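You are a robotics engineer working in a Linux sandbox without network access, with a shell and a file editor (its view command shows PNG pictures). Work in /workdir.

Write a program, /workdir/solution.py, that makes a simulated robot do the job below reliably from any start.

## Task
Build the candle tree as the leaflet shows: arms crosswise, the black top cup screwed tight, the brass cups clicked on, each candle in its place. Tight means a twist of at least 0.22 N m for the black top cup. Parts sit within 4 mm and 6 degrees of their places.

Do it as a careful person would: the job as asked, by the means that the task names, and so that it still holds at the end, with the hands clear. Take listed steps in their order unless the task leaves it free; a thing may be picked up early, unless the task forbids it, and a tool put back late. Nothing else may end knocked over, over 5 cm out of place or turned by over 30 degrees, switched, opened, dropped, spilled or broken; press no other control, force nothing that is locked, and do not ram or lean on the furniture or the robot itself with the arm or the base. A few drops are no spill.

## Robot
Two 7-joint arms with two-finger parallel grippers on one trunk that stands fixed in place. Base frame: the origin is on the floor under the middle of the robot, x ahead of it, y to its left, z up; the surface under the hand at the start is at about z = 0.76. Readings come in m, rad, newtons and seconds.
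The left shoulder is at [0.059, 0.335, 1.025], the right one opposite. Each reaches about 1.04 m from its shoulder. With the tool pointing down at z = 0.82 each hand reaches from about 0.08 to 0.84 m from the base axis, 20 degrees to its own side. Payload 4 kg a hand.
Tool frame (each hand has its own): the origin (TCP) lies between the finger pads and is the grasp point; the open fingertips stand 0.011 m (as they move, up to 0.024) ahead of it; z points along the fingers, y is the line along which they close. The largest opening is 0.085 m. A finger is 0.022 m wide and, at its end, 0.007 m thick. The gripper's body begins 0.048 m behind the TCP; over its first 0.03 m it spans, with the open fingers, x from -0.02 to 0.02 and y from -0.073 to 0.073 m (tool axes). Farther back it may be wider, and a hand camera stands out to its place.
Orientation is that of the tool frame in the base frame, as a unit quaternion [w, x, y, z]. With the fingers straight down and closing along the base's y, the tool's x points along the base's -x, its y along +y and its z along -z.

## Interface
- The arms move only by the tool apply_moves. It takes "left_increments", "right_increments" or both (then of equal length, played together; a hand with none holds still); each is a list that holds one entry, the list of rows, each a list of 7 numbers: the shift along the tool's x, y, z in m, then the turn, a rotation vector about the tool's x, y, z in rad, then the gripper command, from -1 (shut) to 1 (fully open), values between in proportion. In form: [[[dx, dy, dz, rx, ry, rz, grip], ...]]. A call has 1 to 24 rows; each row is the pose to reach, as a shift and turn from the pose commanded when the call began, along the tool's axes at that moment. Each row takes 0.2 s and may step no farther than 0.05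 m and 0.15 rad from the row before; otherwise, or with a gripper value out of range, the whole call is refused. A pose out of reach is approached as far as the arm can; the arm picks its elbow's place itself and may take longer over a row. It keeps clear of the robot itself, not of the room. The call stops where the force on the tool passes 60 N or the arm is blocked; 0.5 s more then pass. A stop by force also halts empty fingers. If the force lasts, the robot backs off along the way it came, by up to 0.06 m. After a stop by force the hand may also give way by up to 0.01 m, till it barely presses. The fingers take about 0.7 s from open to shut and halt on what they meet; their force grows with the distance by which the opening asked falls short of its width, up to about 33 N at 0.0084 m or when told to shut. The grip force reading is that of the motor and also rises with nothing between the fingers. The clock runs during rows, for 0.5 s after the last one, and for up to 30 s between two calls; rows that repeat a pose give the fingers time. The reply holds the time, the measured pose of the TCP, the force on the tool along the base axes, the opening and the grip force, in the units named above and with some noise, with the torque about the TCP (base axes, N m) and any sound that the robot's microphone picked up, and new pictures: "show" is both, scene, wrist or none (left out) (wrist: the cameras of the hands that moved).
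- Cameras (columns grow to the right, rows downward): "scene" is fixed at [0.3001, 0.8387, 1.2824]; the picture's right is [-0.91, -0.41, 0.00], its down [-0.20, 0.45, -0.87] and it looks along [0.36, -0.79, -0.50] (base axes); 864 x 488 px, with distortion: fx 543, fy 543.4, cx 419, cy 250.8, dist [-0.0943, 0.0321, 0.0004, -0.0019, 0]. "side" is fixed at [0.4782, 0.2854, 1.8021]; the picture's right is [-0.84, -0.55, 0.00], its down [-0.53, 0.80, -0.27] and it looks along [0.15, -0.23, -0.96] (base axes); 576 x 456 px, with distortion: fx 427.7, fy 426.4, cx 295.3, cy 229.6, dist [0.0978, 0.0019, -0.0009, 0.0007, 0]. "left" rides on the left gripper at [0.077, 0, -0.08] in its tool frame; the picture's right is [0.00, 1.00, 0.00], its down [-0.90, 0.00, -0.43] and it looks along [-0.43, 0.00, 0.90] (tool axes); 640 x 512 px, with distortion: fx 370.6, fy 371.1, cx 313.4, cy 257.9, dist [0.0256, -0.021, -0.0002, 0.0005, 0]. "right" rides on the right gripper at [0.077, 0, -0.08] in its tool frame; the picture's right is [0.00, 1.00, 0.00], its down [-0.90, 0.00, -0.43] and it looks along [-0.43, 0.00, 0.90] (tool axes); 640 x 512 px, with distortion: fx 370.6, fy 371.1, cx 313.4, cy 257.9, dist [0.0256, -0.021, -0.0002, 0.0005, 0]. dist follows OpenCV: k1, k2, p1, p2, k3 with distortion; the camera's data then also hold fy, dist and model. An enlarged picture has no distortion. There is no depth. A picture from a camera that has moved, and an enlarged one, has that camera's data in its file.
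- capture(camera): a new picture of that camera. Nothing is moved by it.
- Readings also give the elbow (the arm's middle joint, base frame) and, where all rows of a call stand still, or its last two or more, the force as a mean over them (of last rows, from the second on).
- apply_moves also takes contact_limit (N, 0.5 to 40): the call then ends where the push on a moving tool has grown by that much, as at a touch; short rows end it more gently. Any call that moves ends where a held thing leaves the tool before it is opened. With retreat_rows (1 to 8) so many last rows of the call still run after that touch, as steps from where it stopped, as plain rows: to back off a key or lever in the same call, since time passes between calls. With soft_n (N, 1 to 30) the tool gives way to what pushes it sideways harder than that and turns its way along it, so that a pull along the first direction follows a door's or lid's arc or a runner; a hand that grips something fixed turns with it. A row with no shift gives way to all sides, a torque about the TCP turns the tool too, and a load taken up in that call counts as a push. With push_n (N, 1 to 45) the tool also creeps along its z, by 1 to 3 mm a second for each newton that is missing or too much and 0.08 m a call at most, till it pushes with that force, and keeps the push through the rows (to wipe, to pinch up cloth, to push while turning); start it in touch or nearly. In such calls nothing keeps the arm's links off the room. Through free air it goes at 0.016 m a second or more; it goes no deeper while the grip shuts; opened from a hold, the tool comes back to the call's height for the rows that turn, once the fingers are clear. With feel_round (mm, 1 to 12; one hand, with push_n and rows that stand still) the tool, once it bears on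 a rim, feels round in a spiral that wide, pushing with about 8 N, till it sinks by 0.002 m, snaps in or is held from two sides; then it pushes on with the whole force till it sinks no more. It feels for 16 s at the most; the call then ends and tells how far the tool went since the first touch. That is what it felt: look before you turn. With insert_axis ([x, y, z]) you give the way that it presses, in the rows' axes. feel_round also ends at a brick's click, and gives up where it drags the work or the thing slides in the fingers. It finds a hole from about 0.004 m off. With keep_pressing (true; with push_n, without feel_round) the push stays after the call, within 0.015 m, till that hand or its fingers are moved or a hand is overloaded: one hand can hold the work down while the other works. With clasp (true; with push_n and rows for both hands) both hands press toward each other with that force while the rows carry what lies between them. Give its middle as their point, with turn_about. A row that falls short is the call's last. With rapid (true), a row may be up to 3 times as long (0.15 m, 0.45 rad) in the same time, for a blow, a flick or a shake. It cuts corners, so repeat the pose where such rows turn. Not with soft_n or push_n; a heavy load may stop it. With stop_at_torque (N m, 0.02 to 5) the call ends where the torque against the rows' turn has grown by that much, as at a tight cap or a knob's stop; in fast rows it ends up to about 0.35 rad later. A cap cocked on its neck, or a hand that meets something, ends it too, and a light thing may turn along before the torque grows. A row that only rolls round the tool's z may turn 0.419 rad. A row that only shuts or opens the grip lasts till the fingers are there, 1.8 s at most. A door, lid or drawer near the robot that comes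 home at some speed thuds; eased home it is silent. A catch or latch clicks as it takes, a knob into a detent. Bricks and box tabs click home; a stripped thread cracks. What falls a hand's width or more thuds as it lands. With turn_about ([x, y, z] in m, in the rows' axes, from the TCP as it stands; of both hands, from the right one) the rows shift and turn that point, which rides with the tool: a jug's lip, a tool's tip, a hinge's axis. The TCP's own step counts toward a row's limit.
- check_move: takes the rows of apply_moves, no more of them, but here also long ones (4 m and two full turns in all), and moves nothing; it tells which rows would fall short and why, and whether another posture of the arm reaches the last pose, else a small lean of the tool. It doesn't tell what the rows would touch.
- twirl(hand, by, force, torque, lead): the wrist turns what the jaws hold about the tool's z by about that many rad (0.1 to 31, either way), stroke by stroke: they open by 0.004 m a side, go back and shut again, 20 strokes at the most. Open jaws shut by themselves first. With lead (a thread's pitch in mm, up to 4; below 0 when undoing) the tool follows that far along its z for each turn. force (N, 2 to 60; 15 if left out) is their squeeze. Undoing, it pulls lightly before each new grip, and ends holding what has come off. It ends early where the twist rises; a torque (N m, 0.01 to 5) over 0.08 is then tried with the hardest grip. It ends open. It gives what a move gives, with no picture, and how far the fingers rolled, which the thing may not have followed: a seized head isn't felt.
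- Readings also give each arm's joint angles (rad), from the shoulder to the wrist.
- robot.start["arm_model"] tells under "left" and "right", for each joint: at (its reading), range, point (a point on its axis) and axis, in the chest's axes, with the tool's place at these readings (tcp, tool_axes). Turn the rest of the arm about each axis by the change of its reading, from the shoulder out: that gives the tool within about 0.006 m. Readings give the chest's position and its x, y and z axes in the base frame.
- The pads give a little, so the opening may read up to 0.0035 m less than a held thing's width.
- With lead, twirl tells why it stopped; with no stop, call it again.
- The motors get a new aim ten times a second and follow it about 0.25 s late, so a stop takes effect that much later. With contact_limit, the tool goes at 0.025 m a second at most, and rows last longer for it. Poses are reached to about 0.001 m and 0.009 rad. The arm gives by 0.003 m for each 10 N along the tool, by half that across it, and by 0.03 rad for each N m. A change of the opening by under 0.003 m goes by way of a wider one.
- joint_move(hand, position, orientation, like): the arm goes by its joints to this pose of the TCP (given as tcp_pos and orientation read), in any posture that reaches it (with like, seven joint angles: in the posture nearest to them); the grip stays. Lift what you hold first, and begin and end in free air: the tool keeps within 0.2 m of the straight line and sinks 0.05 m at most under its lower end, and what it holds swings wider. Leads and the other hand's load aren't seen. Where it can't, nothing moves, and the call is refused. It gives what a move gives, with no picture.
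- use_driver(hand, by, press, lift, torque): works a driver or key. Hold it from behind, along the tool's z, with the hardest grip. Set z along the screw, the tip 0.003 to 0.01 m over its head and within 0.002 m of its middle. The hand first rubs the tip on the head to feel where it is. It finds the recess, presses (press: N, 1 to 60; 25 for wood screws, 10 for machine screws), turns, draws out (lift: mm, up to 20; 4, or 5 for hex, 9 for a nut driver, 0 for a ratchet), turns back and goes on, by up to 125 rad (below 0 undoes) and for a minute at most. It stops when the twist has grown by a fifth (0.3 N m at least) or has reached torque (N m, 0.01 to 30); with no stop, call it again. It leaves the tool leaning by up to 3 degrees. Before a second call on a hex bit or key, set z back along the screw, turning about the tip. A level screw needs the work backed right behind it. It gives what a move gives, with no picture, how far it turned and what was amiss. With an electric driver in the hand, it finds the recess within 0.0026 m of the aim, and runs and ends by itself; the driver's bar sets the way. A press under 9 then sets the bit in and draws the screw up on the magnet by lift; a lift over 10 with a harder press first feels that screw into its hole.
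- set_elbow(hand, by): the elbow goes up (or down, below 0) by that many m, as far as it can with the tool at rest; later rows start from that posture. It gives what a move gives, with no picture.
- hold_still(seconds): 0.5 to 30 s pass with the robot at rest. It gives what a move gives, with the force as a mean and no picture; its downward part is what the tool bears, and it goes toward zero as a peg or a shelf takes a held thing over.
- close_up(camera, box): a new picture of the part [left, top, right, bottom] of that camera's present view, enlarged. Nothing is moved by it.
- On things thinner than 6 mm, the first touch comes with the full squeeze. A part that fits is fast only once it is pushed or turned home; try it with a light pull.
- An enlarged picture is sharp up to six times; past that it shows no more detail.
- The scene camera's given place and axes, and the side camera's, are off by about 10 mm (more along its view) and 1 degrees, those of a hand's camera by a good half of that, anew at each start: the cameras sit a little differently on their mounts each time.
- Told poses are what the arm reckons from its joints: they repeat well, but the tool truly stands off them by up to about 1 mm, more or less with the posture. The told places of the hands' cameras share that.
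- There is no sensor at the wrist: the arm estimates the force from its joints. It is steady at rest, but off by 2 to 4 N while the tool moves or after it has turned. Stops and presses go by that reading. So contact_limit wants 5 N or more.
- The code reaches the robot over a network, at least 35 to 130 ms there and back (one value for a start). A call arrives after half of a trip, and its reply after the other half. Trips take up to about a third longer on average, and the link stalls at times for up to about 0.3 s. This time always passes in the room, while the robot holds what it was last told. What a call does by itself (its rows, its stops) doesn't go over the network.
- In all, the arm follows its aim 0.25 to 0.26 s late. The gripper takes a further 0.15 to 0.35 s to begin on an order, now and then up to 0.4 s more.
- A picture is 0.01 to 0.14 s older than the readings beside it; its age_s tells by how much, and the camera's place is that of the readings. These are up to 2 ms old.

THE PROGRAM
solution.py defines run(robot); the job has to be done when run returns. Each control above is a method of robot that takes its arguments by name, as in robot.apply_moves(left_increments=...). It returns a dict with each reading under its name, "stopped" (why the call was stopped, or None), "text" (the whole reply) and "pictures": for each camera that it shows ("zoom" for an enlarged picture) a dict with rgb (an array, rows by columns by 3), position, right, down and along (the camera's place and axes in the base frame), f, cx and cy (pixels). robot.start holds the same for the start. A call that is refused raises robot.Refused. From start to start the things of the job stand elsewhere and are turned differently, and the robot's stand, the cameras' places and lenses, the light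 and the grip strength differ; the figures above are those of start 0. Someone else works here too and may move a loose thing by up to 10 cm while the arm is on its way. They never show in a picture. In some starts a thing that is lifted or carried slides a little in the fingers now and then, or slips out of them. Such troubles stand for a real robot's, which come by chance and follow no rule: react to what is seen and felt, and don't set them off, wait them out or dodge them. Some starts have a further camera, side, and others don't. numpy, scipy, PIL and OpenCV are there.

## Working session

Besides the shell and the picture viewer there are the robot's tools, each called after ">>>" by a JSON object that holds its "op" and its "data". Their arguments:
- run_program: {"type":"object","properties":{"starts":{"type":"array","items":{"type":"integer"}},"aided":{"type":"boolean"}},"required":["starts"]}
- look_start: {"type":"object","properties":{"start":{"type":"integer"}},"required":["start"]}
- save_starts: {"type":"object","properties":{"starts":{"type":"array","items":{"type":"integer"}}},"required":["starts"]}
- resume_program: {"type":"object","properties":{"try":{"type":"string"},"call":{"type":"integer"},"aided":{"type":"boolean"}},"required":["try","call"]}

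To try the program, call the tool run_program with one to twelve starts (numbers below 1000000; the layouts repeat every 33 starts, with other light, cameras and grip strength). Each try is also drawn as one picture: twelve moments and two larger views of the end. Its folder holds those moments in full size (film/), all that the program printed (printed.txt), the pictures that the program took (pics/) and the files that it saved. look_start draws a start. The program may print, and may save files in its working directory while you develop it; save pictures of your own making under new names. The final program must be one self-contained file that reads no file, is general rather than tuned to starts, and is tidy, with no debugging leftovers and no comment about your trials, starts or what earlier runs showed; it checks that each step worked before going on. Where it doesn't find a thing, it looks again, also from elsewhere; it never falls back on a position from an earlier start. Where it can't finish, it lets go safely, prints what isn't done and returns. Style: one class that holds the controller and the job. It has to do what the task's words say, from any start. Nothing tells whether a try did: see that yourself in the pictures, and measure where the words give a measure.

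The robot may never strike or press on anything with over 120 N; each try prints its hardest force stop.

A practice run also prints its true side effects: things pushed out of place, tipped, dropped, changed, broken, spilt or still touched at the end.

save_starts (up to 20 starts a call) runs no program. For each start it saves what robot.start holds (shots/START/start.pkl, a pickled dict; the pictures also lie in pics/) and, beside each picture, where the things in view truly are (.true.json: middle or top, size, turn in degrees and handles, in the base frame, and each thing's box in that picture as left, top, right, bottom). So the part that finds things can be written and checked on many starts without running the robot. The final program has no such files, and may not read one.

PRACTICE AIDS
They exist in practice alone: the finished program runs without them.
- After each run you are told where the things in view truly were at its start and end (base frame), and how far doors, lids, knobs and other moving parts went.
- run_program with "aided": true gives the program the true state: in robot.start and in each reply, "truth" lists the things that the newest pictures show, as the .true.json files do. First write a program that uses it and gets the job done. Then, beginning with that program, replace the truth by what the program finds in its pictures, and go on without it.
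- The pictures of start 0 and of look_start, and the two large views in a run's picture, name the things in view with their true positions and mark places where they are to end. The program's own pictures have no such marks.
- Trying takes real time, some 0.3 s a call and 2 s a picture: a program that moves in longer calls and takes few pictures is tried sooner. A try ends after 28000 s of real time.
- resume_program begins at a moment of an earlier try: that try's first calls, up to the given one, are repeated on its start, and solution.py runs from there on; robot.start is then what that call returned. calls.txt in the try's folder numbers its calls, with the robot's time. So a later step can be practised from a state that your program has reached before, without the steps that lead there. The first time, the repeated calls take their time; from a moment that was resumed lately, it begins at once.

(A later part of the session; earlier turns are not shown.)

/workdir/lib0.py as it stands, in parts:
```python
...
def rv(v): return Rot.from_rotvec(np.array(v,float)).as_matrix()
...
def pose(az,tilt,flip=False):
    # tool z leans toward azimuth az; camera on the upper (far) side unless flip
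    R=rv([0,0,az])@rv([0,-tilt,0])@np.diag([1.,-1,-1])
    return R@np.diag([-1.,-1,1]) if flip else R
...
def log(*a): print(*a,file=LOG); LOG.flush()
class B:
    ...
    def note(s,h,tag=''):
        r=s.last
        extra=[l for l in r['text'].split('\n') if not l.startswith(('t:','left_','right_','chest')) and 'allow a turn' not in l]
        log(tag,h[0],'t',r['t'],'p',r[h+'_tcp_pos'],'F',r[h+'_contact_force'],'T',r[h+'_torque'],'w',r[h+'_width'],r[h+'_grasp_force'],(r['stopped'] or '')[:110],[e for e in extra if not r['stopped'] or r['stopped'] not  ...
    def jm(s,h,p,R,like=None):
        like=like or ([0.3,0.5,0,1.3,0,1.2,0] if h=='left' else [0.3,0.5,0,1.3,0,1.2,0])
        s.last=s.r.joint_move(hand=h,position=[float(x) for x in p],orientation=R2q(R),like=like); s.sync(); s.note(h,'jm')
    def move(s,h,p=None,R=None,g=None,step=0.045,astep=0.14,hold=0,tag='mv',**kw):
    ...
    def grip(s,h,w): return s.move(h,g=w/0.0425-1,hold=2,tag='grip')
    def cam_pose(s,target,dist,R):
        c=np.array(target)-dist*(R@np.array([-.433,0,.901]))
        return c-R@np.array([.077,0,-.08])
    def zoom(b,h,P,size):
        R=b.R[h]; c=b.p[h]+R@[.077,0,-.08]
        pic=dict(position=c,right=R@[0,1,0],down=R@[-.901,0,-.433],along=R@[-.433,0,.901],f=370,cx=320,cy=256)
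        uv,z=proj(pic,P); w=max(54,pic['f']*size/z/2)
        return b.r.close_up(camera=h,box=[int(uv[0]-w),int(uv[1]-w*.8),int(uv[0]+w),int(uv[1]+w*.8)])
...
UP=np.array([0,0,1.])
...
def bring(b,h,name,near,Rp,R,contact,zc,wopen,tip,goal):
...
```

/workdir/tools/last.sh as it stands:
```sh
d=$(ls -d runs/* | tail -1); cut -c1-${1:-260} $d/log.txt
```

```bash
cd /workdir; cat lib0.py > solution.py; cat >> solution.py <<'E'
def run(robot):
    t0=time.time()
    b=B(robot); h='right'; b.g[h]=0.2
    def show(n):
        T=[t for t in robot.capture(camera=h)['truth'] if n in t['name'] and t['centre'][2]>0.82]; log([(t['centre'],t['tilt'],t['foot_top_z']) for t in T]); return T
    b.move(h,b.p[h]+UP*0.07); b.jm(h,[0.55,-0.03,1.0],pose(0.5,0.3))
    yaw=np.radians(-27); stud=post*[1,1,0]+np.array([np.cos(yaw),np.sin(yaw),0])*0.098+UP*0.830
    R=pose(0.9,0.6); ax=[float(x) for x in -R[2]]
    off=bring(b,h,'brass',[0.647,-0.028,0.76],pose(0.6,0.6),R,UP*.023,0.015,0.045,[0,0,.017],stud)
    show('brass')
    b.move(h,stud-UP*0.010-R@off,R,contact_limit=6,step=0.002)
    b.move(h,hold=2,push_n=4,insert_axis=ax,feel_round=3); show('brass')
    b.move(h,hold=2,push_n=12,insert_axis=ax,feel_round=1); show('brass')
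    b.move(h,hold=8,push_n=20,insert_axis=ax); show('brass'); show('base')
    b.move(h,b.p[h]+UP*0.001,hold=2,step=0.002)
    for k in range(3):
        b.move(h,b.p[h]+UP*0.001,hold=2)
    b.grip(h,0.045); b.move(h,b.p[h]+UP*.13)
    T=show('brass')
    top=np.array(T[0]['centre'])+UP*0.015
    off=bring(b,h,'green taper',[0.643,-0.275,0.769],pose(0.2,0.6),R,UP*.05,0.038,0.04,[0,0,.012],top)
    b.zoom(h,top+UP*.03,0.08)
    b.move(h,top-UP*0.022-R@off,R,contact_limit=6,step=0.002); show('taper')
    b.move(h,hold=8,push_n=8,insert_axis=ax);show('taper')
    b.move(h,hold=8,push_n=15,insert_axis=ax);show('taper')
    for k in range(3):
        b.move(h,b.p[h]+UP*0.001,hold=2)
    b.grip(h,0.04); b.move(h,b.p[h]+UP*.1);show('taper')
    log(time.time()-t0)
E
```

```text
(no output)
```

>>> {"op": "resume_program", "data": {"try": "013_start21", "call": 111, "aided": true}}

```text
start 21: the program ran to its end; ended at 355 s after 51 calls; force stops 0; side effects: none; picture: runs/015_start21/film.png
truly, at the start (base frame, m): candle tree base middle [0.556, 0.11, 0.831], turned -117.0 degrees; wide green bead middle [0.58, 0.501, 0.775], turned -160.0 degrees; round red bead middle [0.485, 0.342, 0.787], turned -7.0 degrees; slim white bead middle [0.551, 0.274, 0.782], turned -73.0 degrees; long wooden arm middle [0.595, 0.39, 0.786], turned 0.0 degrees; short wooden arm middle [0.595, 0.335, 0.786], turned 0.0 degrees; green taper candle middle [0.643, -0.275, 0.807], turned 104.0 degrees; green taper candle middle [0.563, -0.177, 0.807], turned 159.0 degrees; white taper candle middle [0.622, -0.2, 0.807], turned -77.0 degrees; white taper candle middle [0.473, -0.245, 0.807], turned -171.0 degrees; red taper candle middle [0.534, -0.075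, 0.798], turned -59.0 degrees; black top cup middle [0.584, -0.044, 0.775], turned -177.0 degrees; brass candle cup middle [0.452, -0.172, 0.777], turned -36.0 degrees; brass candle cup middle [0.647, -0.028, 0.775], turned -2.0 degrees; brass candle cup middle [0.552, -0.265, 0.784], turned -92.0 degrees; brass candle cup middle [0.468, -0.029, 0.775], turned 116.0 degrees
truly, at the end (base frame, m): candle tree base middle [0.556, 0.109, 0.831], turned -117.0 degrees; wide green bead middle [0.556, 0.11, 0.797], turned -160.0 degrees; round red bead middle [0.557, 0.11, 0.84], turned -47.0 degrees; slim white bead middle [0.556, 0.11, 0.881], turned -141.0 degrees; long wooden arm middle [0.556, 0.109, 0.821], turned -27.0 degrees; short wooden arm middle [0.556, 0.109, 0.867], turned -117.0 degrees; green taper candle middle [0.644, 0.065, 0.872], turned 144.0 degrees; green taper candle middle [0.563, -0.177, 0.807], turned 159.0 degrees; white taper candle middle [0.622, -0.2, 0.807], turned -77.0 degrees; white taper candle middle [0.473, -0.245, 0.807], turned -171.0 degrees; red taper candle middle [0.534, -0.075, 0.798], turned -59.0 degrees; black top cup middle [0.556, 0.109, 0.909], turned -169.0 degrees; brass candle cup middle [0.452, -0.172, 0.777], turned -36.0 degrees; brass candle cup middle [0.644, 0.065, 0.837], turned 17.0 degrees; brass candle cup middle [0.552, -0.265, 0.784], turned -92.0 degrees; brass candle cup middle [0.468, -0.029, 0.775], turned 116.0 degrees
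```

```bash
cd /workdir; sh tools/last.sh 500| awk '/----/{n++} n>=1||/missed/' | sed 's/ T \[[^]]*\]//'
```

```text
----
[([0.644, 0.065, 0.848], 0, [0.833, 0.863])]
mv e=6.6/0.011 r t 299.6 p [0.6368, 0.0547, 0.8656] F [-0.1, 0.8, -0.5] w 0.0263 30.0 stopped in row 7 (right hand): the force on the tool changed by as much as was asked; the commanded pose now l 
mv e=2.4/0.029 r t 305.5 p [0.6355, 0.0531, 0.8644] F [-1.0, 2.4, 0.9] w 0.0263 29.9 stopped in row 3 (right hand): it sank and bears again, or is held from two sides; the commanded pose is now t ['the right tool went since the first touch: [-0.0011, -0.0015, -0.0011]']
[([0.643, 0.064, 0.841], 1, [0.825, 0.857])]
mv e=4.1/0.025 r t 311.7 p [0.6357, 0.0531, 0.8603] F [0.2, 0.7, 0.9] w 0.0263 29.7 stopped in row 3 (right hand): it sank and bears again, or is held from two sides; the commanded pose is now t ['the right tool went since the first touch: [0.0002, -0.0002, -0.0041]', 'heard: snap']
[([0.643, 0.064, 0.837], 2, [0.821, 0.853])]
mv e=5.3/0.017 r t 314.3 p [0.6392, 0.0513, 0.8568] F [-3.2, -5.5, 17.0] w 0.0263 29.9  
[([0.647, 0.062, 0.834], 2, [0.818, 0.85])]
[([0.56, 0.108, 0.834], 4, [0.759, 0.909])]
mv e=1.1/0.002 r t 316.1 p [0.6395, 0.0514, 0.8567] F [-2.8, -4.8, 17.0] w 0.0263 29.7  
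mv e=1.9/0.002 r t 317.3 p [0.6393, 0.0518, 0.857] F [-2.0, -4.2, 16.6] w 0.0263 29.8  
mv e=2.6/0.003 r t 318.6 p [0.639, 0.0521, 0.8573] F [-3.2, -4.1, 15.0] w 0.0263 29.9  
mv e=3.5/0.003 r t 319.8 p [0.6388, 0.0523, 0.8575] F [-3.2, -4.3, 14.8] w 0.0263 29.6  
grip e=3.7/0.008 r t 322.5 p [0.6361, 0.0531, 0.86] F [0.6, 0.9, 0.5] w 0.0451 0.0  
mv e=14.6/0.014 r t 323.9 p [0.6379, 0.0546, 0.9766] F [0.6, 0.3, 0.6] w 0.0451 0.0  
[([0.643, 0.064, 0.837], 2, [0.821, 0.853])]
mv e=12.6/0.021 r t 326.7 p [0.6361, -0.2738, 0.9677] F [1.2, 0.7, 0.7] w 0.04 0.0  
mv e=12.4/0.017 r t 328.2 p [0.6353, -0.2734, 0.9169] F [0.0, -0.4, 1.2] w 0.04 0.1  
mv e=12.8/0.018 r t 329.6 p [0.6343, -0.2744, 0.8164] F [0.1, 0.6, -0.2] w 0.04 0.0  
grip e=12.5/0.018 r t 331.3 p [0.6343, -0.2744, 0.8167] F [0.0, 0.9, 0.4] w 0.0204 29.7  
mv e=12.4/0.018 r t 332.9 p [0.6363, -0.2728, 0.9881] F [0.9, -0.5, 0.5] w 0.0204 29.8  
mv e=15.2/0.011 r t 335.5 p [0.637, 0.0623, 0.9853] F [1.0, 0.3, -0.1] w 0.0204 29.4  
mv e=16.3/0.017 r t 336.7 p [0.6364, 0.0616, 0.916] F [-0.3, 0.5, 0.4] w 0.0204 29.5  
mv e=15.4/0.017 r t 338.0 p [0.639, 0.0564, 0.9048] F [-0.2, -0.1, 0.3] w 0.0204 30.1  
----
mv e=12.4/0.015 r t 341.6 p [0.6387, 0.0567, 0.8821] F [-1.4, -0.8, 3.6] w 0.0204 29.6  
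[([0.644, 0.064, 0.872], 0, [0.834, 0.91])]
mv e=12.5/0.009 r t 344.3 p [0.6389, 0.0567, 0.8819] F [-2.4, 0.1, 8.1] w 0.0204 29.8  
[([0.644, 0.064, 0.872], 0, [0.834, 0.91])]
mv e=2.0/0.007 r t 346.9 p [0.6404, 0.0562, 0.8807] F [-2.8, -2.0, 14.5] w 0.0204 30.1  
[([0.645, 0.064, 0.871], 0, [0.833, 0.909])]
mv e=0.8/0.003 r t 348.3 p [0.6403, 0.0564, 0.8809] F [-2.6, -1.9, 13.7] w 0.0204 29.8  
mv e=1.9/0.003 r t 349.6 p [0.6398, 0.0568, 0.881] F [-3.5, -2.2, 13.2] w 0.0204 29.6  
mv e=2.9/0.003 r t 350.8 p [0.6398, 0.0569, 0.881] F [-3.4, -2.3, 13.0] w 0.0204 30.1  
grip e=2.1/0.003 r t 353.5 p [0.6394, 0.0568, 0.8819] F [-1.0, -0.3, -0.1] w 0.04 0.1  
mv e=13.4/0.011 r t 355.0 p [0.6396, 0.0573, 0.9704] F [1.1, 1.0, -0.1] w 0.04 0.1  
[([0.644, 0.065, 0.872], 0, [0.834, 0.91])]
172.67575573921204
```

```bash
cd /workdir
cat lib0.py > solution.py; cat >> solution.py <<'E'
def both(b,goal,show='none'):
    W={h:Rot.from_matrix(b.R[h].T@goal[h][1]).as_rotvec() for h in goal}
    D={h:b.R[h].T@(goal[h][0]-b.p[h]) for h in goal}
    n=int(max(max(np.ceil(np.linalg.norm(D[h])/.048),np.ceil(np.linalg.norm(W[h])/.14)) for h in goal))
    kw={h+'_increments':[[[float(x) for x in (*(D[h]*k/n),*(W[h]*k/n),1)] for k in list(range(1,n+1))+[n,n]]] for h in goal}
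    b.last=b.r.apply_moves(show=show,**kw)
    for h in goal: b.p[h],b.R[h]=goal[h]; b.note(h,'both')
def run(robot):
    t0=time.time(); log(t0)
    b=B(robot)
    b.last=robot.apply_moves(**{h+'_increments':[[[0,0,0,0,0,s*np.pi*k/8,1] for k in range(1,9)]] for h,s in (('left',-1),('right',1))})
    for h in b.R: b.R[h]=b.R[h]@rv([0,0,np.pi]); b.note(h)
    R=pose(0,0.448)
    for k,(x,y) in enumerate(((.45,.12),(.45,.32),(.45,.52),(.7,.52),(.7,.32),(.7,.12))):
        both(b,{'left':(b.cam_pose([x,y,.76],.42,R),R),'right':(b.cam_pose([x,y-.6,.76],.42,R),R)},'wrist')
        if k==5:
            for h in b.R:
                for box in ([30,325,230,485],[410,325,610,485]): robot.close_up(camera=h,box=box)
    log(time.time()-t0)
E
```

```text
(no output)
```

>>> {"op": "run_program", "data": {"starts": [0,1,2,3,4,5,6,7,8,9,10], "aided": true}}

```text
start 0: the program ran to its end; ended at 16 s after 11 calls; force stops 0; side effects: none; picture: runs/016_start0/film.png
truly, at the start (base frame, m): candle tree base middle [0.708, 0.11, 0.831], turned -33.0 degrees; wide green bead middle [0.61, 0.356, 0.784], turned 110.0 degrees; round red bead middle [0.692, 0.387, 0.787], turned -6.0 degrees; slim white bead middle [0.783, 0.394, 0.782], turned -21.0 degrees; long wooden arm middle [0.696, 0.472, 0.776], turned 178.0 degrees; short wooden arm middle [0.554, 0.161, 0.769], turned 78.0 degrees; green taper candle middle [0.726, -0.075, 0.807], turned 49.0 degrees; green taper candle middle [0.67, 0.008, 0.77], turned 0.0 degrees; white taper candle middle [0.672, -0.196, 0.807], turned 75.0 degrees; white taper candle middle [0.801, 0.01, 0.77], turned 0.0 degrees; red taper candle middle [0.742, -0.116, 0.807], turned -167.0 degrees; black top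 cup middle [0.528, -0.228, 0.776], turned -99.0 degrees; brass candle cup middle [0.572, -0.118, 0.784], turned -132.0 degrees; brass candle cup middle [0.563, 0.043, 0.775], turned -19.0 degrees; brass candle cup middle [0.718, -0.311, 0.775], turned 102.0 degrees; brass candle cup middle [0.72, -0.198, 0.784], turned -90.0 degrees
truly, at the end (base frame, m): candle tree base middle [0.708, 0.11, 0.831], turned -33.0 degrees; wide green bead middle [0.61, 0.356, 0.784], turned 110.0 degrees; round red bead middle [0.692, 0.387, 0.787], turned -6.0 degrees; slim white bead middle [0.783, 0.394, 0.782], turned -21.0 degrees; long wooden arm middle [0.696, 0.472, 0.776], turned 178.0 degrees; short wooden arm middle [0.554, 0.161, 0.769], turned 78.0 degrees; green taper candle middle [0.726, -0.075, 0.807], turned 49.0 degrees; green taper candle middle [0.67, 0.008, 0.77], turned 0.0 degrees; white taper candle middle [0.672, -0.196, 0.807], turned 75.0 degrees; white taper candle middle [0.801, 0.01, 0.77], turned 0.0 degrees; red taper candle middle [0.742, -0.116, 0.807], turned -167.0 degrees; black top cup middle [0.528, -0.228, 0.776], turned -99.0 degrees; brass candle cup middle [0.572, -0.118, 0.784], turned -132.0 degrees; brass candle cup middle [0.563, 0.043, 0.775], turned -19.0 degrees; brass candle cup middle [0.718, -0.311, 0.775], turned 102.0 degrees; brass candle cup middle [0.72, -0.198, 0.784], turned -90.0 degrees

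start 1: the program ran to its end; ended at 16 s after 11 calls; force stops 0; side effects: none; picture: runs/016_start1/film.png
truly, at the start (base frame, m): candle tree base middle [0.747, 0.014, 0.831], turned -86.0 degrees; wide green bead middle [0.565, 0.071, 0.775], turned 124.0 degrees; round red bead middle [0.681, 0.13, 0.778], turned -71.0 degrees; slim white bead middle [0.537, 0.261, 0.772], turned 88.0 degrees; long wooden arm middle [0.736, 0.437, 0.775], turned 82.0 degrees; short wooden arm middle [0.684, 0.266, 0.784], turned -17.0 degrees; green taper candle middle [0.601, -0.227, 0.807], turned 7.0 degrees; green taper candle middle [0.684, -0.217, 0.807], turned 91.0 degrees; white taper candle middle [0.764, -0.263, 0.807], turned -146.0 degrees; white taper candle middle [0.667, -0.258, 0.807], turned -111.0 degrees; red taper candle middle [0.745, -0.213, 0.807], turned 25.0 degrees; black top cup middle [0.615, -0.058, 0.775], turned 163.0 degrees; brass candle cup middle [0.58, -0.148, 0.784], turned 96.0 degrees; brass candle cup middle [0.555, -0.32, 0.775], turned -52.0 degrees; brass candle cup middle [0.681, -0.122, 0.775], turned 37.0 degrees; brass candle cup middle [0.72, -0.336, 0.784], turned -74.0 degrees
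truly, at the end (base frame, m): candle tree base middle [0.747, 0.014, 0.831], turned -86.0 degrees; wide green bead middle [0.565, 0.071, 0.775], turned 124.0 degrees; round red bead middle [0.681, 0.13, 0.778], turned -71.0 degrees; slim white bead middle [0.537, 0.261, 0.772], turned 88.0 degrees; long wooden arm middle [0.736, 0.437, 0.775], turned 82.0 degrees; short wooden arm middle [0.684, 0.266, 0.784], turned -17.0 degrees; green taper candle middle [0.601, -0.227, 0.807], turned 7.0 degrees; green taper candle middle [0.684, -0.217, 0.807], turned 91.0 degrees; white taper candle middle [0.764, -0.263, 0.807], turned -146.0 degrees; white taper candle middle [0.667, -0.258, 0.807], turned -111.0 degrees; red taper candle middle [0.745, -0.213, 0.807], turned 25.0 degrees; black top cup middle [0.615, -0.058, 0.775], turned 163.0 degrees; brass candle cup middle [0.58, -0.148, 0.784], turned 96.0 degrees; brass candle cup middle [0.555, -0.32, 0.775], turned -52.0 degrees; brass candle cup middle [0.681, -0.122, 0.775], turned 37.0 degrees; brass candle cup middle [0.72, -0.336, 0.784], turned -74.0 degrees

start 2: the program ran to its end; ended at 16 s after 11 calls; force stops 0; side effects: none; picture: runs/016_start2/film.png
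truly, at the start (base frame, m): candle tree base middle [0.635, 0.017, 0.831], turned -170.0 degrees; wide green bead middle [0.633, 0.213, 0.784], turned 136.0 degrees; round red bead middle [0.51, 0.048, 0.778], turned -118.0 degrees; slim white bead middle [0.499, 0.251, 0.782], turned -6.0 degrees; long wooden arm middle [0.597, 0.422, 0.779], turned -113.0 degrees; short wooden arm middle [0.612, 0.272, 0.786], turned -3.0 degrees; green taper candle middle [0.776, -0.31, 0.77], turned -90.0 degrees; green taper candle middle [0.569, -0.199, 0.807], turned 76.0 degrees; white taper candle middle [0.632, -0.361, 0.807], turned -135.0 degrees; white taper candle middle [0.569, -0.146, 0.77], turned -11.0 degrees; red taper candle middle [0.585, -0.355, 0.807], turned -8.0 degrees; black top cup middle [0.467, -0.253, 0.784], turned 144.0 degrees; brass candle cup middle [0.501, -0.034, 0.775], turned 164.0 degrees; brass candle cup middle [0.663, -0.156, 0.775], turned -29.0 degrees; brass candle cup middle [0.509, -0.118, 0.775], turned 90.0 degrees; brass candle cup middle [0.56, -0.453, 0.775], turned -108.0 degrees
truly, at the end (base frame, m): candle tree base middle [0.635, 0.017, 0.831], turned -170.0 degrees; wide green bead middle [0.633, 0.213, 0.784], turned 136.0 degrees; round red bead middle [0.51, 0.048, 0.778], turned -118.0 degrees; slim white bead middle [0.499, 0.251, 0.782], turned -6.0 degrees; long wooden arm middle [0.597, 0.422, 0.779], turned -113.0 degrees; short wooden arm middle [0.612, 0.272, 0.786], turned -3.0 degrees; green taper candle middle [0.776, -0.31, 0.77], turned -90.0 degrees; green taper candle middle [0.569, -0.199, 0.807], turned 76.0 degrees; white taper candle middle [0.632, -0.361, 0.807], turned -135.0 degrees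; white taper candle middle [0.569, -0.146, 0.77], turned -11.0 degrees; red taper candle middle [0.585, -0.355, 0.807], turned -8.0 degrees; black top cup middle [0.467, -0.253, 0.784], turned 144.0 degrees; brass candle cup middle [0.501, -0.034, 0.775], turned 164.0 degrees; brass candle cup middle [0.663, -0.156, 0.775], turned -29.0 degrees; brass candle cup middle [0.509, -0.118, 0.775], turned 90.0 degrees; brass candle cup middle [0.56, -0.453, 0.775], turned -108.0 degrees

start 3: the program ran to its end; ended at 17 s after 11 calls; force stops 0; side effects: none; picture: runs/016_start3/film.png
truly, at the start (base frame, m): candle tree base middle [0.721, 0.211, 0.831], turned 98.0 degrees; wide green bead middle [0.666, 0.359, 0.784], turned 1.0 degrees; round red bead middle [0.613, 0.587, 0.778], turned -44.0 degrees; slim white bead middle [0.756, 0.371, 0.782], turned -73.0 degrees; long wooden arm middle [0.541, 0.352, 0.769], turned 92.0 degrees; short wooden arm middle [0.713, 0.446, 0.786], turned 2.0 degrees; green taper candle middle [0.661, -0.229, 0.77], turned 163.0 degrees; green taper candle middle [0.6, -0.237, 0.77], turned -4.0 degrees; white taper candle middle [0.616, -0.117, 0.807], turned -158.0 degrees; white taper candle middle [0.625, 0.06, 0.77], turned -179.0 degrees; red taper candle middle [0.738, -0.156, 0.807], turned -169.0 degrees; black top cup middle [0.738, -0.093, 0.784], turned 89.0 degrees; brass candle cup middle [0.577, 0.008, 0.784], turned -118.0 degrees; brass candle cup middle [0.688, -0.257, 0.775], turned 171.0 degrees; brass candle cup middle [0.557, 0.138, 0.775], turned 98.0 degrees; brass candle cup middle [0.544, -0.088, 0.775], turned 130.0 degrees
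truly, at the end (base frame, m): candle tree base middle [0.721, 0.211, 0.831], turned 98.0 degrees; wide green bead middle [0.666, 0.359, 0.784], turned 1.0 degrees; round red bead middle [0.613, 0.587, 0.778], turned -44.0 degrees; slim white bead middle [0.756, 0.371, 0.782], turned -73.0 degrees; long wooden arm middle [0.541, 0.352, 0.769], turned 92.0 degrees; short wooden arm middle [0.713, 0.446, 0.786], turned 2.0 degrees; green taper candle middle [0.661, -0.229, 0.77], turned 163.0 degrees; green taper candle middle [0.6, -0.237, 0.77], turned -4.0 degrees; white taper candle middle [0.616, -0.117, 0.807], turned -158.0 degrees; white taper candle middle [0.625, 0.06, 0.77], turned -179.0 degrees; red taper candle middle [0.738, -0.156, 0.807], turned -169.0 degrees; black top cup middle [0.738, -0.093, 0.784], turned 89.0 degrees; brass candle cup middle [0.577, 0.008, 0.784], turned -118.0 degrees; brass candle cup middle [0.688, -0.257, 0.775], turned 171.0 degrees; brass candle cup middle [0.557, 0.138, 0.775], turned 98.0 degrees; brass candle cup middle [0.544, -0.088, 0.775], turned 130.0 degrees

start 4: the program ran to its end; ended at 18 s after 11 calls; force stops 0; side effects: none; picture: runs/016_start4/film.png
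truly, at the start (base frame, m): candle tree base middle [0.675, -0.002, 0.831], turned -71.0 degrees; wide green bead middle [0.589, 0.202, 0.784], turned -101.0 degrees; round red bead middle [0.52, 0.11, 0.778], turned -54.0 degrees; slim white bead middle [0.712, 0.204, 0.782], turned -100.0 degrees; long wooden arm middle [0.66, 0.446, 0.774], turned -158.0 degrees; short wooden arm middle [0.71, 0.316, 0.786], turned 147.0 degrees; green taper candle middle [0.704, -0.175, 0.807], turned 150.0 degrees; green taper candle middle [0.618, -0.132, 0.807], turned 148.0 degrees; white taper candle middle [0.746, -0.15, 0.811], turned -90.0 degrees; white taper candle middle [0.665, -0.16, 0.807], turned -156.0 degrees; red taper candle middle [0.47, -0.133, 0.77], turned 90.0 degrees; black top cup middle [0.512, 0.003, 0.775], turned 173.0 degrees; brass candle cup middle [0.492, -0.286, 0.775], turned 43.0 degrees; brass candle cup middle [0.581, -0.2, 0.784], turned -166.0 degrees; brass candle cup middle [0.513, -0.073, 0.775], turned -94.0 degrees; brass candle cup middle [0.62, -0.291, 0.784], turned -35.0 degrees
truly, at the end (base frame, m): candle tree base middle [0.675, -0.002, 0.831], turned -71.0 degrees; wide green bead middle [0.589, 0.202, 0.784], turned -101.0 degrees; round red bead middle [0.52, 0.11, 0.778], turned -54.0 degrees; slim white bead middle [0.712, 0.204, 0.782], turned -100.0 degrees; long wooden arm middle [0.66, 0.446, 0.774], turned -158.0 degrees; short wooden arm middle [0.71, 0.316, 0.786], turned 147.0 degrees; green taper candle middle [0.704, -0.175, 0.807], turned 150.0 degrees; green taper candle middle [0.618, -0.132, 0.807], turned 148.0 degrees; white taper candle middle [0.746, -0.15, 0.811], turned -90.0 degrees;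 white taper candle middle [0.665, -0.16, 0.807], turned -156.0 degrees; red taper candle middle [0.47, -0.133, 0.77], turned 90.0 degrees; black top cup middle [0.512, 0.003, 0.775], turned 173.0 degrees; brass candle cup middle [0.492, -0.286, 0.775], turned 43.0 degrees; brass candle cup middle [0.581, -0.2, 0.784], turned -166.0 degrees; brass candle cup middle [0.513, -0.073, 0.775], turned -94.0 degrees; brass candle cup middle [0.62, -0.291, 0.784], turned -35.0 degrees

start 5: the program ran to its end; ended at 16 s after 11 calls; force stops 0; side effects: none; picture: runs/016_start5/film.png
truly, at the start (base frame, m): candle tree base middle [0.714, -0.027, 0.831], turned -93.0 degrees; wide green bead middle [0.659, 0.364, 0.775], turned 140.0 degrees; round red bead middle [0.548, 0.27, 0.778], turned 129.0 degrees; slim white bead middle [0.747, 0.211, 0.782], turned 46.0 degrees; long wooden arm middle [0.733, 0.28, 0.786], turned -3.0 degrees; short wooden arm middle [0.601, 0.121, 0.778], turned -141.0 degrees; green taper candle middle [0.646, -0.361, 0.807], turned -71.0 degrees; green taper candle middle [0.716, -0.202, 0.807], turned 165.0 degrees; white taper candle middle [0.793, -0.176, 0.798], turned -124.0 degrees; white taper candle middle [0.727, -0.281, 0.807], turned -145.0 degrees; red taper candle middle [0.76, -0.226, 0.807], turned -18.0 degrees; black top cup middle [0.665, -0.29, 0.784], turned -90.0 degrees; brass candle cup middle [0.583, 0.015, 0.775], turned -21.0 degrees; brass candle cup middle [0.569, -0.332, 0.784], turned -69.0 degrees; brass candle cup middle [0.719, -0.462, 0.775], turned -88.0 degrees; brass candle cup middle [0.583, -0.076, 0.775], turned -126.0 degrees
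truly, at the end (base frame, m): candle tree base middle [0.714, -0.027, 0.831], turned -93.0 degrees; wide green bead middle [0.659, 0.364, 0.775], turned 140.0 degrees; round red bead middle [0.548, 0.27, 0.778], turned 129.0 degrees; slim white bead middle [0.747, 0.211, 0.782], turned 46.0 degrees; long wooden arm middle [0.733, 0.28, 0.786], turned -3.0 degrees; short wooden arm middle [0.601, 0.121, 0.778], turned -141.0 degrees; green taper candle middle [0.646, -0.361, 0.807], turned -71.0 degrees; green taper candle middle [0.716, -0.202, 0.807], turned 165.0 degrees; white taper candle middle [0.793, -0.176, 0.798], turned -124.0 degrees; white taper candle middle [0.727, -0.281, 0.807], turned -145.0 degrees; red taper candle middle [0.76, -0.226, 0.807], turned -18.0 degrees; black top cup middle [0.665, -0.29, 0.784], turned -90.0 degrees; brass candle cup middle [0.583, 0.015, 0.775], turned -21.0 degrees; brass candle cup middle [0.569, -0.332, 0.784], turned -69.0 degrees; brass candle cup middle [0.719, -0.462, 0.775], turned -88.0 degrees; brass candle cup middle [0.583, -0.076, 0.775], turned -126.0 degrees

start 6: the program ran to its end; ended at 18 s after 11 calls; force stops 0; side effects: none; picture: runs/016_start6/film.png
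truly, at the start (base frame, m): candle tree base middle [0.543, 0.029, 0.831], turned -90.0 degrees; wide green bead middle [0.622, 0.25, 0.784], turned -109.0 degrees; round red bead middle [0.66, 0.069, 0.778], turned 139.0 degrees; slim white bead middle [0.726, 0.367, 0.782], turned -57.0 degrees; long wooden arm middle [0.605, 0.476, 0.774], turned -156.0 degrees; short wooden arm middle [0.546, 0.208, 0.776], turned -69.0 degrees; green taper candle middle [0.733, -0.083, 0.798], turned -63.0 degrees; green taper candle middle [0.661, -0.197, 0.807], turned -146.0 degrees; white taper candle middle [0.489, -0.251, 0.807], turned 79.0 degrees; white taper candle middle [0.484, -0.204, 0.807], turned -3.0 degrees; red taper candle middle [0.74, -0.198, 0.798], turned 28.0 degrees; black top cup middle [0.466, -0.362, 0.775], turned 32.0 degrees; brass candle cup middle [0.447, 0.15, 0.775], turned 138.0 degrees; brass candle cup middle [0.565, -0.337, 0.775], turned -62.0 degrees; brass candle cup middle [0.553, -0.115, 0.784], turned -152.0 degrees; brass candle cup middle [0.548, -0.216, 0.784], turned 28.0 degrees
truly, at the end (base frame, m): candle tree base middle [0.543, 0.029, 0.831], turned -90.0 degrees; wide green bead middle [0.622, 0.25, 0.784], turned -109.0 degrees; round red bead middle [0.66, 0.069, 0.778], turned 139.0 degrees; slim white bead middle [0.726, 0.367, 0.782], turned -57.0 degrees; long wooden arm middle [0.605, 0.476, 0.774], turned -156.0 degrees; short wooden arm middle [0.546, 0.208, 0.776], turned -69.0 degrees; green taper candle middle [0.733, -0.083, 0.798], turned -63.0 degrees; green taper candle middle [0.661, -0.197, 0.807], turned -146.0 degrees; white taper candle middle [0.489, -0.251, 0.807], turned 79.0 degrees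; white taper candle middle [0.484, -0.204, 0.807], turned -3.0 degrees; red taper candle middle [0.74, -0.198, 0.798], turned 28.0 degrees; black top cup middle [0.466, -0.362, 0.775], turned 32.0 degrees; brass candle cup middle [0.447, 0.15, 0.775], turned 138.0 degrees; brass candle cup middle [0.565, -0.337, 0.775], turned -62.0 degrees; brass candle cup middle [0.553, -0.115, 0.784], turned -152.0 degrees; brass candle cup middle [0.548, -0.216, 0.784], turned 28.0 degrees

start 7: the program ran to its end; ended at 16 s after 11 calls; force stops 0; side effects: none; picture: runs/016_start7/film.png
truly, at the start (base frame, m): candle tree base middle [0.604, 0.101, 0.831], turned 178.0 degrees; wide green bead middle [0.404, 0.36, 0.781], turned -56.0 degrees; round red bead middle [0.545, 0.308, 0.787], turned -90.0 degrees; slim white bead middle [0.471, 0.313, 0.782], turned -36.0 degrees; long wooden arm middle [0.547, 0.47, 0.782], turned -21.0 degrees; short wooden arm middle [0.589, 0.237, 0.769], turned 4.0 degrees; green taper candle middle [0.463, -0.001, 0.77], turned -8.0 degrees; green taper candle middle [0.645, -0.212, 0.811], turned -90.0 degrees; white taper candle middle [0.571, -0.1, 0.807], turned 107.0 degrees; white taper candle middle [0.768, -0.001, 0.77], turned 175.0 degrees; red taper candle middle [0.498, -0.045, 0.807], turned -112.0 degrees; black top cup middle [0.402, -0.184, 0.776], turned 136.0 degrees; brass candle cup middle [0.392, -0.118, 0.775], turned -133.0 degrees; brass candle cup middle [0.492, -0.23, 0.784], turned 145.0 degrees; brass candle cup middle [0.415, 0.048, 0.775], turned -72.0 degrees; brass candle cup middle [0.569, -0.254, 0.777], turned 173.0 degrees
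truly, at the end (base frame, m): candle tree base middle [0.604, 0.101, 0.831], turned 178.0 degrees; wide green bead middle [0.404, 0.36, 0.781], turned -56.0 degrees; round red bead middle [0.545, 0.308, 0.787], turned -90.0 degrees; slim white bead middle [0.471, 0.313, 0.782], turned -36.0 degrees; long wooden arm middle [0.547, 0.47, 0.782], turned -21.0 degrees; short wooden arm middle [0.589, 0.237, 0.769], turned 4.0 degrees; green taper candle middle [0.463, -0.001, 0.77], turned -8.0 degrees; green taper candle middle [0.645, -0.212, 0.811], turned -90.0 degrees; white taper candle middle [0.571, -0.1, 0.807], turned 107.0 degrees; white taper candle middle [0.768, -0.001, 0.77], turned 175.0 degrees; red taper candle middle [0.498, -0.045, 0.807], turned -112.0 degrees; black top cup middle [0.402, -0.184, 0.776], turned 136.0 degrees; brass candle cup middle [0.392, -0.118, 0.775], turned -133.0 degrees; brass candle cup middle [0.492, -0.23, 0.784], turned 145.0 degrees; brass candle cup middle [0.415, 0.048, 0.775], turned -72.0 degrees; brass candle cup middle [0.569, -0.254, 0.777], turned 173.0 degrees

start 8: the program ran to its end; ended at 16 s after 11 calls; force stops 0; side effects: none; picture: runs/016_start8/film.png
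truly, at the start (base frame, m): candle tree base middle [0.698, 0.069, 0.831], turned 97.0 degrees; wide green bead middle [0.566, 0.297, 0.784], turned 22.0 degrees; round red bead middle [0.567, 0.143, 0.778], turned 6.0 degrees; slim white bead middle [0.804, 0.22, 0.782], turned 130.0 degrees; long wooden arm middle [0.725, 0.453, 0.775], turned 60.0 degrees; short wooden arm middle [0.709, 0.289, 0.786], turned 168.0 degrees; green taper candle middle [0.618, -0.284, 0.807], turned 34.0 degrees; green taper candle middle [0.719, -0.288, 0.807], turned -44.0 degrees; white taper candle middle [0.669, -0.186, 0.807], turned 179.0 degrees; white taper candle middle [0.748, -0.238, 0.807], turned -58.0 degrees; red taper candle middle [0.594, -0.324, 0.807], turned 20.0 degrees; black top cup middle [0.669, -0.383, 0.775], turned 7.0 degrees; brass candle cup middle [0.547, 0.001, 0.775], turned 118.0 degrees; brass candle cup middle [0.551, -0.244, 0.775], turned -11.0 degrees; brass candle cup middle [0.702, -0.08, 0.775], turned 71.0 degrees; brass candle cup middle [0.614, -0.177, 0.784], turned -10.0 degrees
truly, at the end (base frame, m): candle tree base middle [0.698, 0.069, 0.831], turned 97.0 degrees; wide green bead middle [0.566, 0.297, 0.784], turned 22.0 degrees; round red bead middle [0.567, 0.143, 0.778], turned 6.0 degrees; slim white bead middle [0.804, 0.22, 0.782], turned 130.0 degrees; long wooden arm middle [0.725, 0.453, 0.775], turned 60.0 degrees; short wooden arm middle [0.709, 0.289, 0.786], turned 168.0 degrees; green taper candle middle [0.618, -0.284, 0.807], turned 34.0 degrees; green taper candle middle [0.719, -0.288, 0.807], turned -44.0 degrees; white taper candle middle [0.669, -0.186, 0.807], turned 179.0 degrees; white taper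 candle middle [0.748, -0.238, 0.807], turned -58.0 degrees; red taper candle middle [0.594, -0.324, 0.807], turned 20.0 degrees; black top cup middle [0.669, -0.383, 0.775], turned 7.0 degrees; brass candle cup middle [0.547, 0.001, 0.775], turned 118.0 degrees; brass candle cup middle [0.551, -0.244, 0.775], turned -11.0 degrees; brass candle cup middle [0.702, -0.08, 0.775], turned 71.0 degrees; brass candle cup middle [0.614, -0.177, 0.784], turned -10.0 degrees

start 9: the program ran to its end; ended at 16 s after 11 calls; force stops 0; side effects: none; picture: runs/016_start9/film.png
truly, at the start (base frame, m): candle tree base middle [0.721, 0.019, 0.831], turned -88.0 degrees; wide green bead middle [0.696, -0.096, 0.775], turned 13.0 degrees; round red bead middle [0.575, 0.047, 0.778], turned -70.0 degrees; slim white bead middle [0.756, 0.225, 0.782], turned 95.0 degrees; long wooden arm middle [0.692, 0.421, 0.773], turned -15.0 degrees; short wooden arm middle [0.756, 0.152, 0.769], turned 165.0 degrees; green taper candle middle [0.748, -0.128, 0.798], turned 2.0 degrees; green taper candle middle [0.756, -0.216, 0.807], turned 139.0 degrees; white taper candle middle [0.594, -0.191, 0.807], turned 79.0 degrees; white taper candle middle [0.706, -0.214, 0.807], turned -81.0 degrees; red taper candle middle [0.665, -0.178, 0.807], turned 12.0 degrees; black top cup middle [0.525, -0.212, 0.775], turned 105.0 degrees; brass candle cup middle [0.553, -0.279, 0.778], turned -7.0 degrees; brass candle cup middle [0.582, -0.059, 0.775], turned 150.0 degrees; brass candle cup middle [0.642, -0.303, 0.784], turned 109.0 degrees; brass candle cup middle [0.717, -0.386, 0.775], turned -138.0 degrees
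truly, at the end (base frame, m): candle tree base middle [0.721, 0.019, 0.831], turned -88.0 degrees; wide green bead middle [0.696, -0.096, 0.775], turned 13.0 degrees; round red bead middle [0.575, 0.047, 0.778], turned -70.0 degrees; slim white bead middle [0.756, 0.225, 0.782], turned 95.0 degrees; long wooden arm middle [0.692, 0.421, 0.773], turned -15.0 degrees; short wooden arm middle [0.756, 0.152, 0.769], turned 165.0 degrees; green taper candle middle [0.748, -0.128, 0.798], turned 2.0 degrees; green taper candle middle [0.756, -0.216, 0.807], turned 139.0 degrees; white taper candle middle [0.594, -0.191, 0.807], turned 79.0 degrees; white taper candle middle [0.706, -0.214, 0.807], turned -81.0 degrees; red taper candle middle [0.665, -0.178, 0.807], turned 12.0 degrees; black top cup middle [0.525, -0.212, 0.775], turned 105.0 degrees; brass candle cup middle [0.553, -0.279, 0.778], turned -7.0 degrees; brass candle cup middle [0.582, -0.059, 0.775], turned 150.0 degrees; brass candle cup middle [0.642, -0.303, 0.784], turned 109.0 degrees; brass candle cup middle [0.717, -0.386, 0.775], turned -138.0 degrees

start 10: the program ran to its end; ended at 16 s after 11 calls; force stops 0; side effects: none; picture: runs/016_start10/film.png
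truly, at the start (base frame, m): candle tree base middle [0.593, 0.093, 0.831], turned -9.0 degrees; wide green bead middle [0.746, 0.159, 0.775], turned 149.0 degrees; round red bead middle [0.673, 0.257, 0.787], turned -92.0 degrees; slim white bead middle [0.789, 0.411, 0.782], turned -17.0 degrees; long wooden arm middle [0.651, 0.512, 0.778], turned 136.0 degrees; short wooden arm middle [0.646, 0.353, 0.786], turned 2.0 degrees; green taper candle middle [0.707, -0.305, 0.798], turned -157.0 degrees; green taper candle middle [0.727, -0.131, 0.807], turned 151.0 degrees; white taper candle middle [0.658, -0.213, 0.807], turned 103.0 degrees; white taper candle middle [0.744, -0.209, 0.807], turned -37.0 degrees; red taper candle middle [0.755, -0.255, 0.807], turned -105.0 degrees; black top cup middle [0.578, -0.029, 0.775], turned -114.0 degrees; brass candle cup middle [0.608, -0.157, 0.784], turned 71.0 degrees; brass candle cup middle [0.637, -0.28, 0.784], turned -121.0 degrees; brass candle cup middle [0.759, -0.033, 0.775], turned -123.0 degrees; brass candle cup middle [0.597, -0.357, 0.775], turned 132.0 degrees
truly, at the end (base frame, m): candle tree base middle [0.593, 0.093, 0.831], turned -9.0 degrees; wide green bead middle [0.746, 0.159, 0.775], turned 149.0 degrees; round red bead middle [0.673, 0.257, 0.787], turned -92.0 degrees; slim white bead middle [0.789, 0.411, 0.782], turned -17.0 degrees; long wooden arm middle [0.651, 0.512, 0.778], turned 136.0 degrees; short wooden arm middle [0.646, 0.353, 0.786], turned 2.0 degrees; green taper candle middle [0.707, -0.305, 0.798], turned -157.0 degrees; green taper candle middle [0.727, -0.131, 0.807], turned 151.0 degrees; white taper candle middle [0.658, -0.213, 0.807], turned 103.0 degrees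; white taper candle middle [0.744, -0.209, 0.807], turned -37.0 degrees; red taper candle middle [0.755, -0.255, 0.807], turned -105.0 degrees; black top cup middle [0.578, -0.029, 0.775], turned -114.0 degrees; brass candle cup middle [0.608, -0.157, 0.784], turned 71.0 degrees; brass candle cup middle [0.637, -0.28, 0.784], turned -121.0 degrees; brass candle cup middle [0.759, -0.033, 0.775], turned -123.0 degrees; brass candle cup middle [0.597, -0.357, 0.775], turned 132.0 degrees
```

```bash
cd /workdir; for d in $(ls -d runs/* | tail -11); do echo $d $(head -1 $d/log.txt) $(tail -1 $d/log.txt); done; ls $d/pics | tr '\n' ' '
```

```text
runs/016_start0 1797989441.1055214 37.105905055999756
runs/016_start1 1797989441.0587776 35.551222801208496
runs/016_start10 1797989489.0869877 32.62158131599426
runs/016_start2 1797989535.3624 27.140114068984985
runs/016_start3 1797989490.7915468 33.36491847038269
runs/016_start4 1797989535.5867429 30.31424331665039
runs/016_start5 1797989441.1245346 37.17361640930176
runs/016_start6 1797989491.4533253 34.203749656677246
runs/016_start7 1797989537.959012 28.75850534439087
runs/016_start8 1797989490.445604 33.15075898170471
runs/016_start9 1797989441.068816 37.41407585144043
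000_left.json 000_left.png 000_right.json 000_right.png 000_scene.json 000_scene.png 000_side.json 000_side.png 002_left.json 002_left.png 002_right.json 002_right.png 004_left.json 004_left.png 004_right.json 004_right.png 005_left.json 005_left.png 005_right.json 005_right.png 006_left.json 006_left.png 006_right.json 006_right.png 008_left.json 008_left.png 008_right.json 008_right.png 009_left.json 009_left.png 009_right.json 009_right.png 010_zoom.json 010_zoom.png 011_zoom.json 011_zoom.png 012_zoom.json 012_zoom.png 013_zoom.json 013_zoom.png 
```

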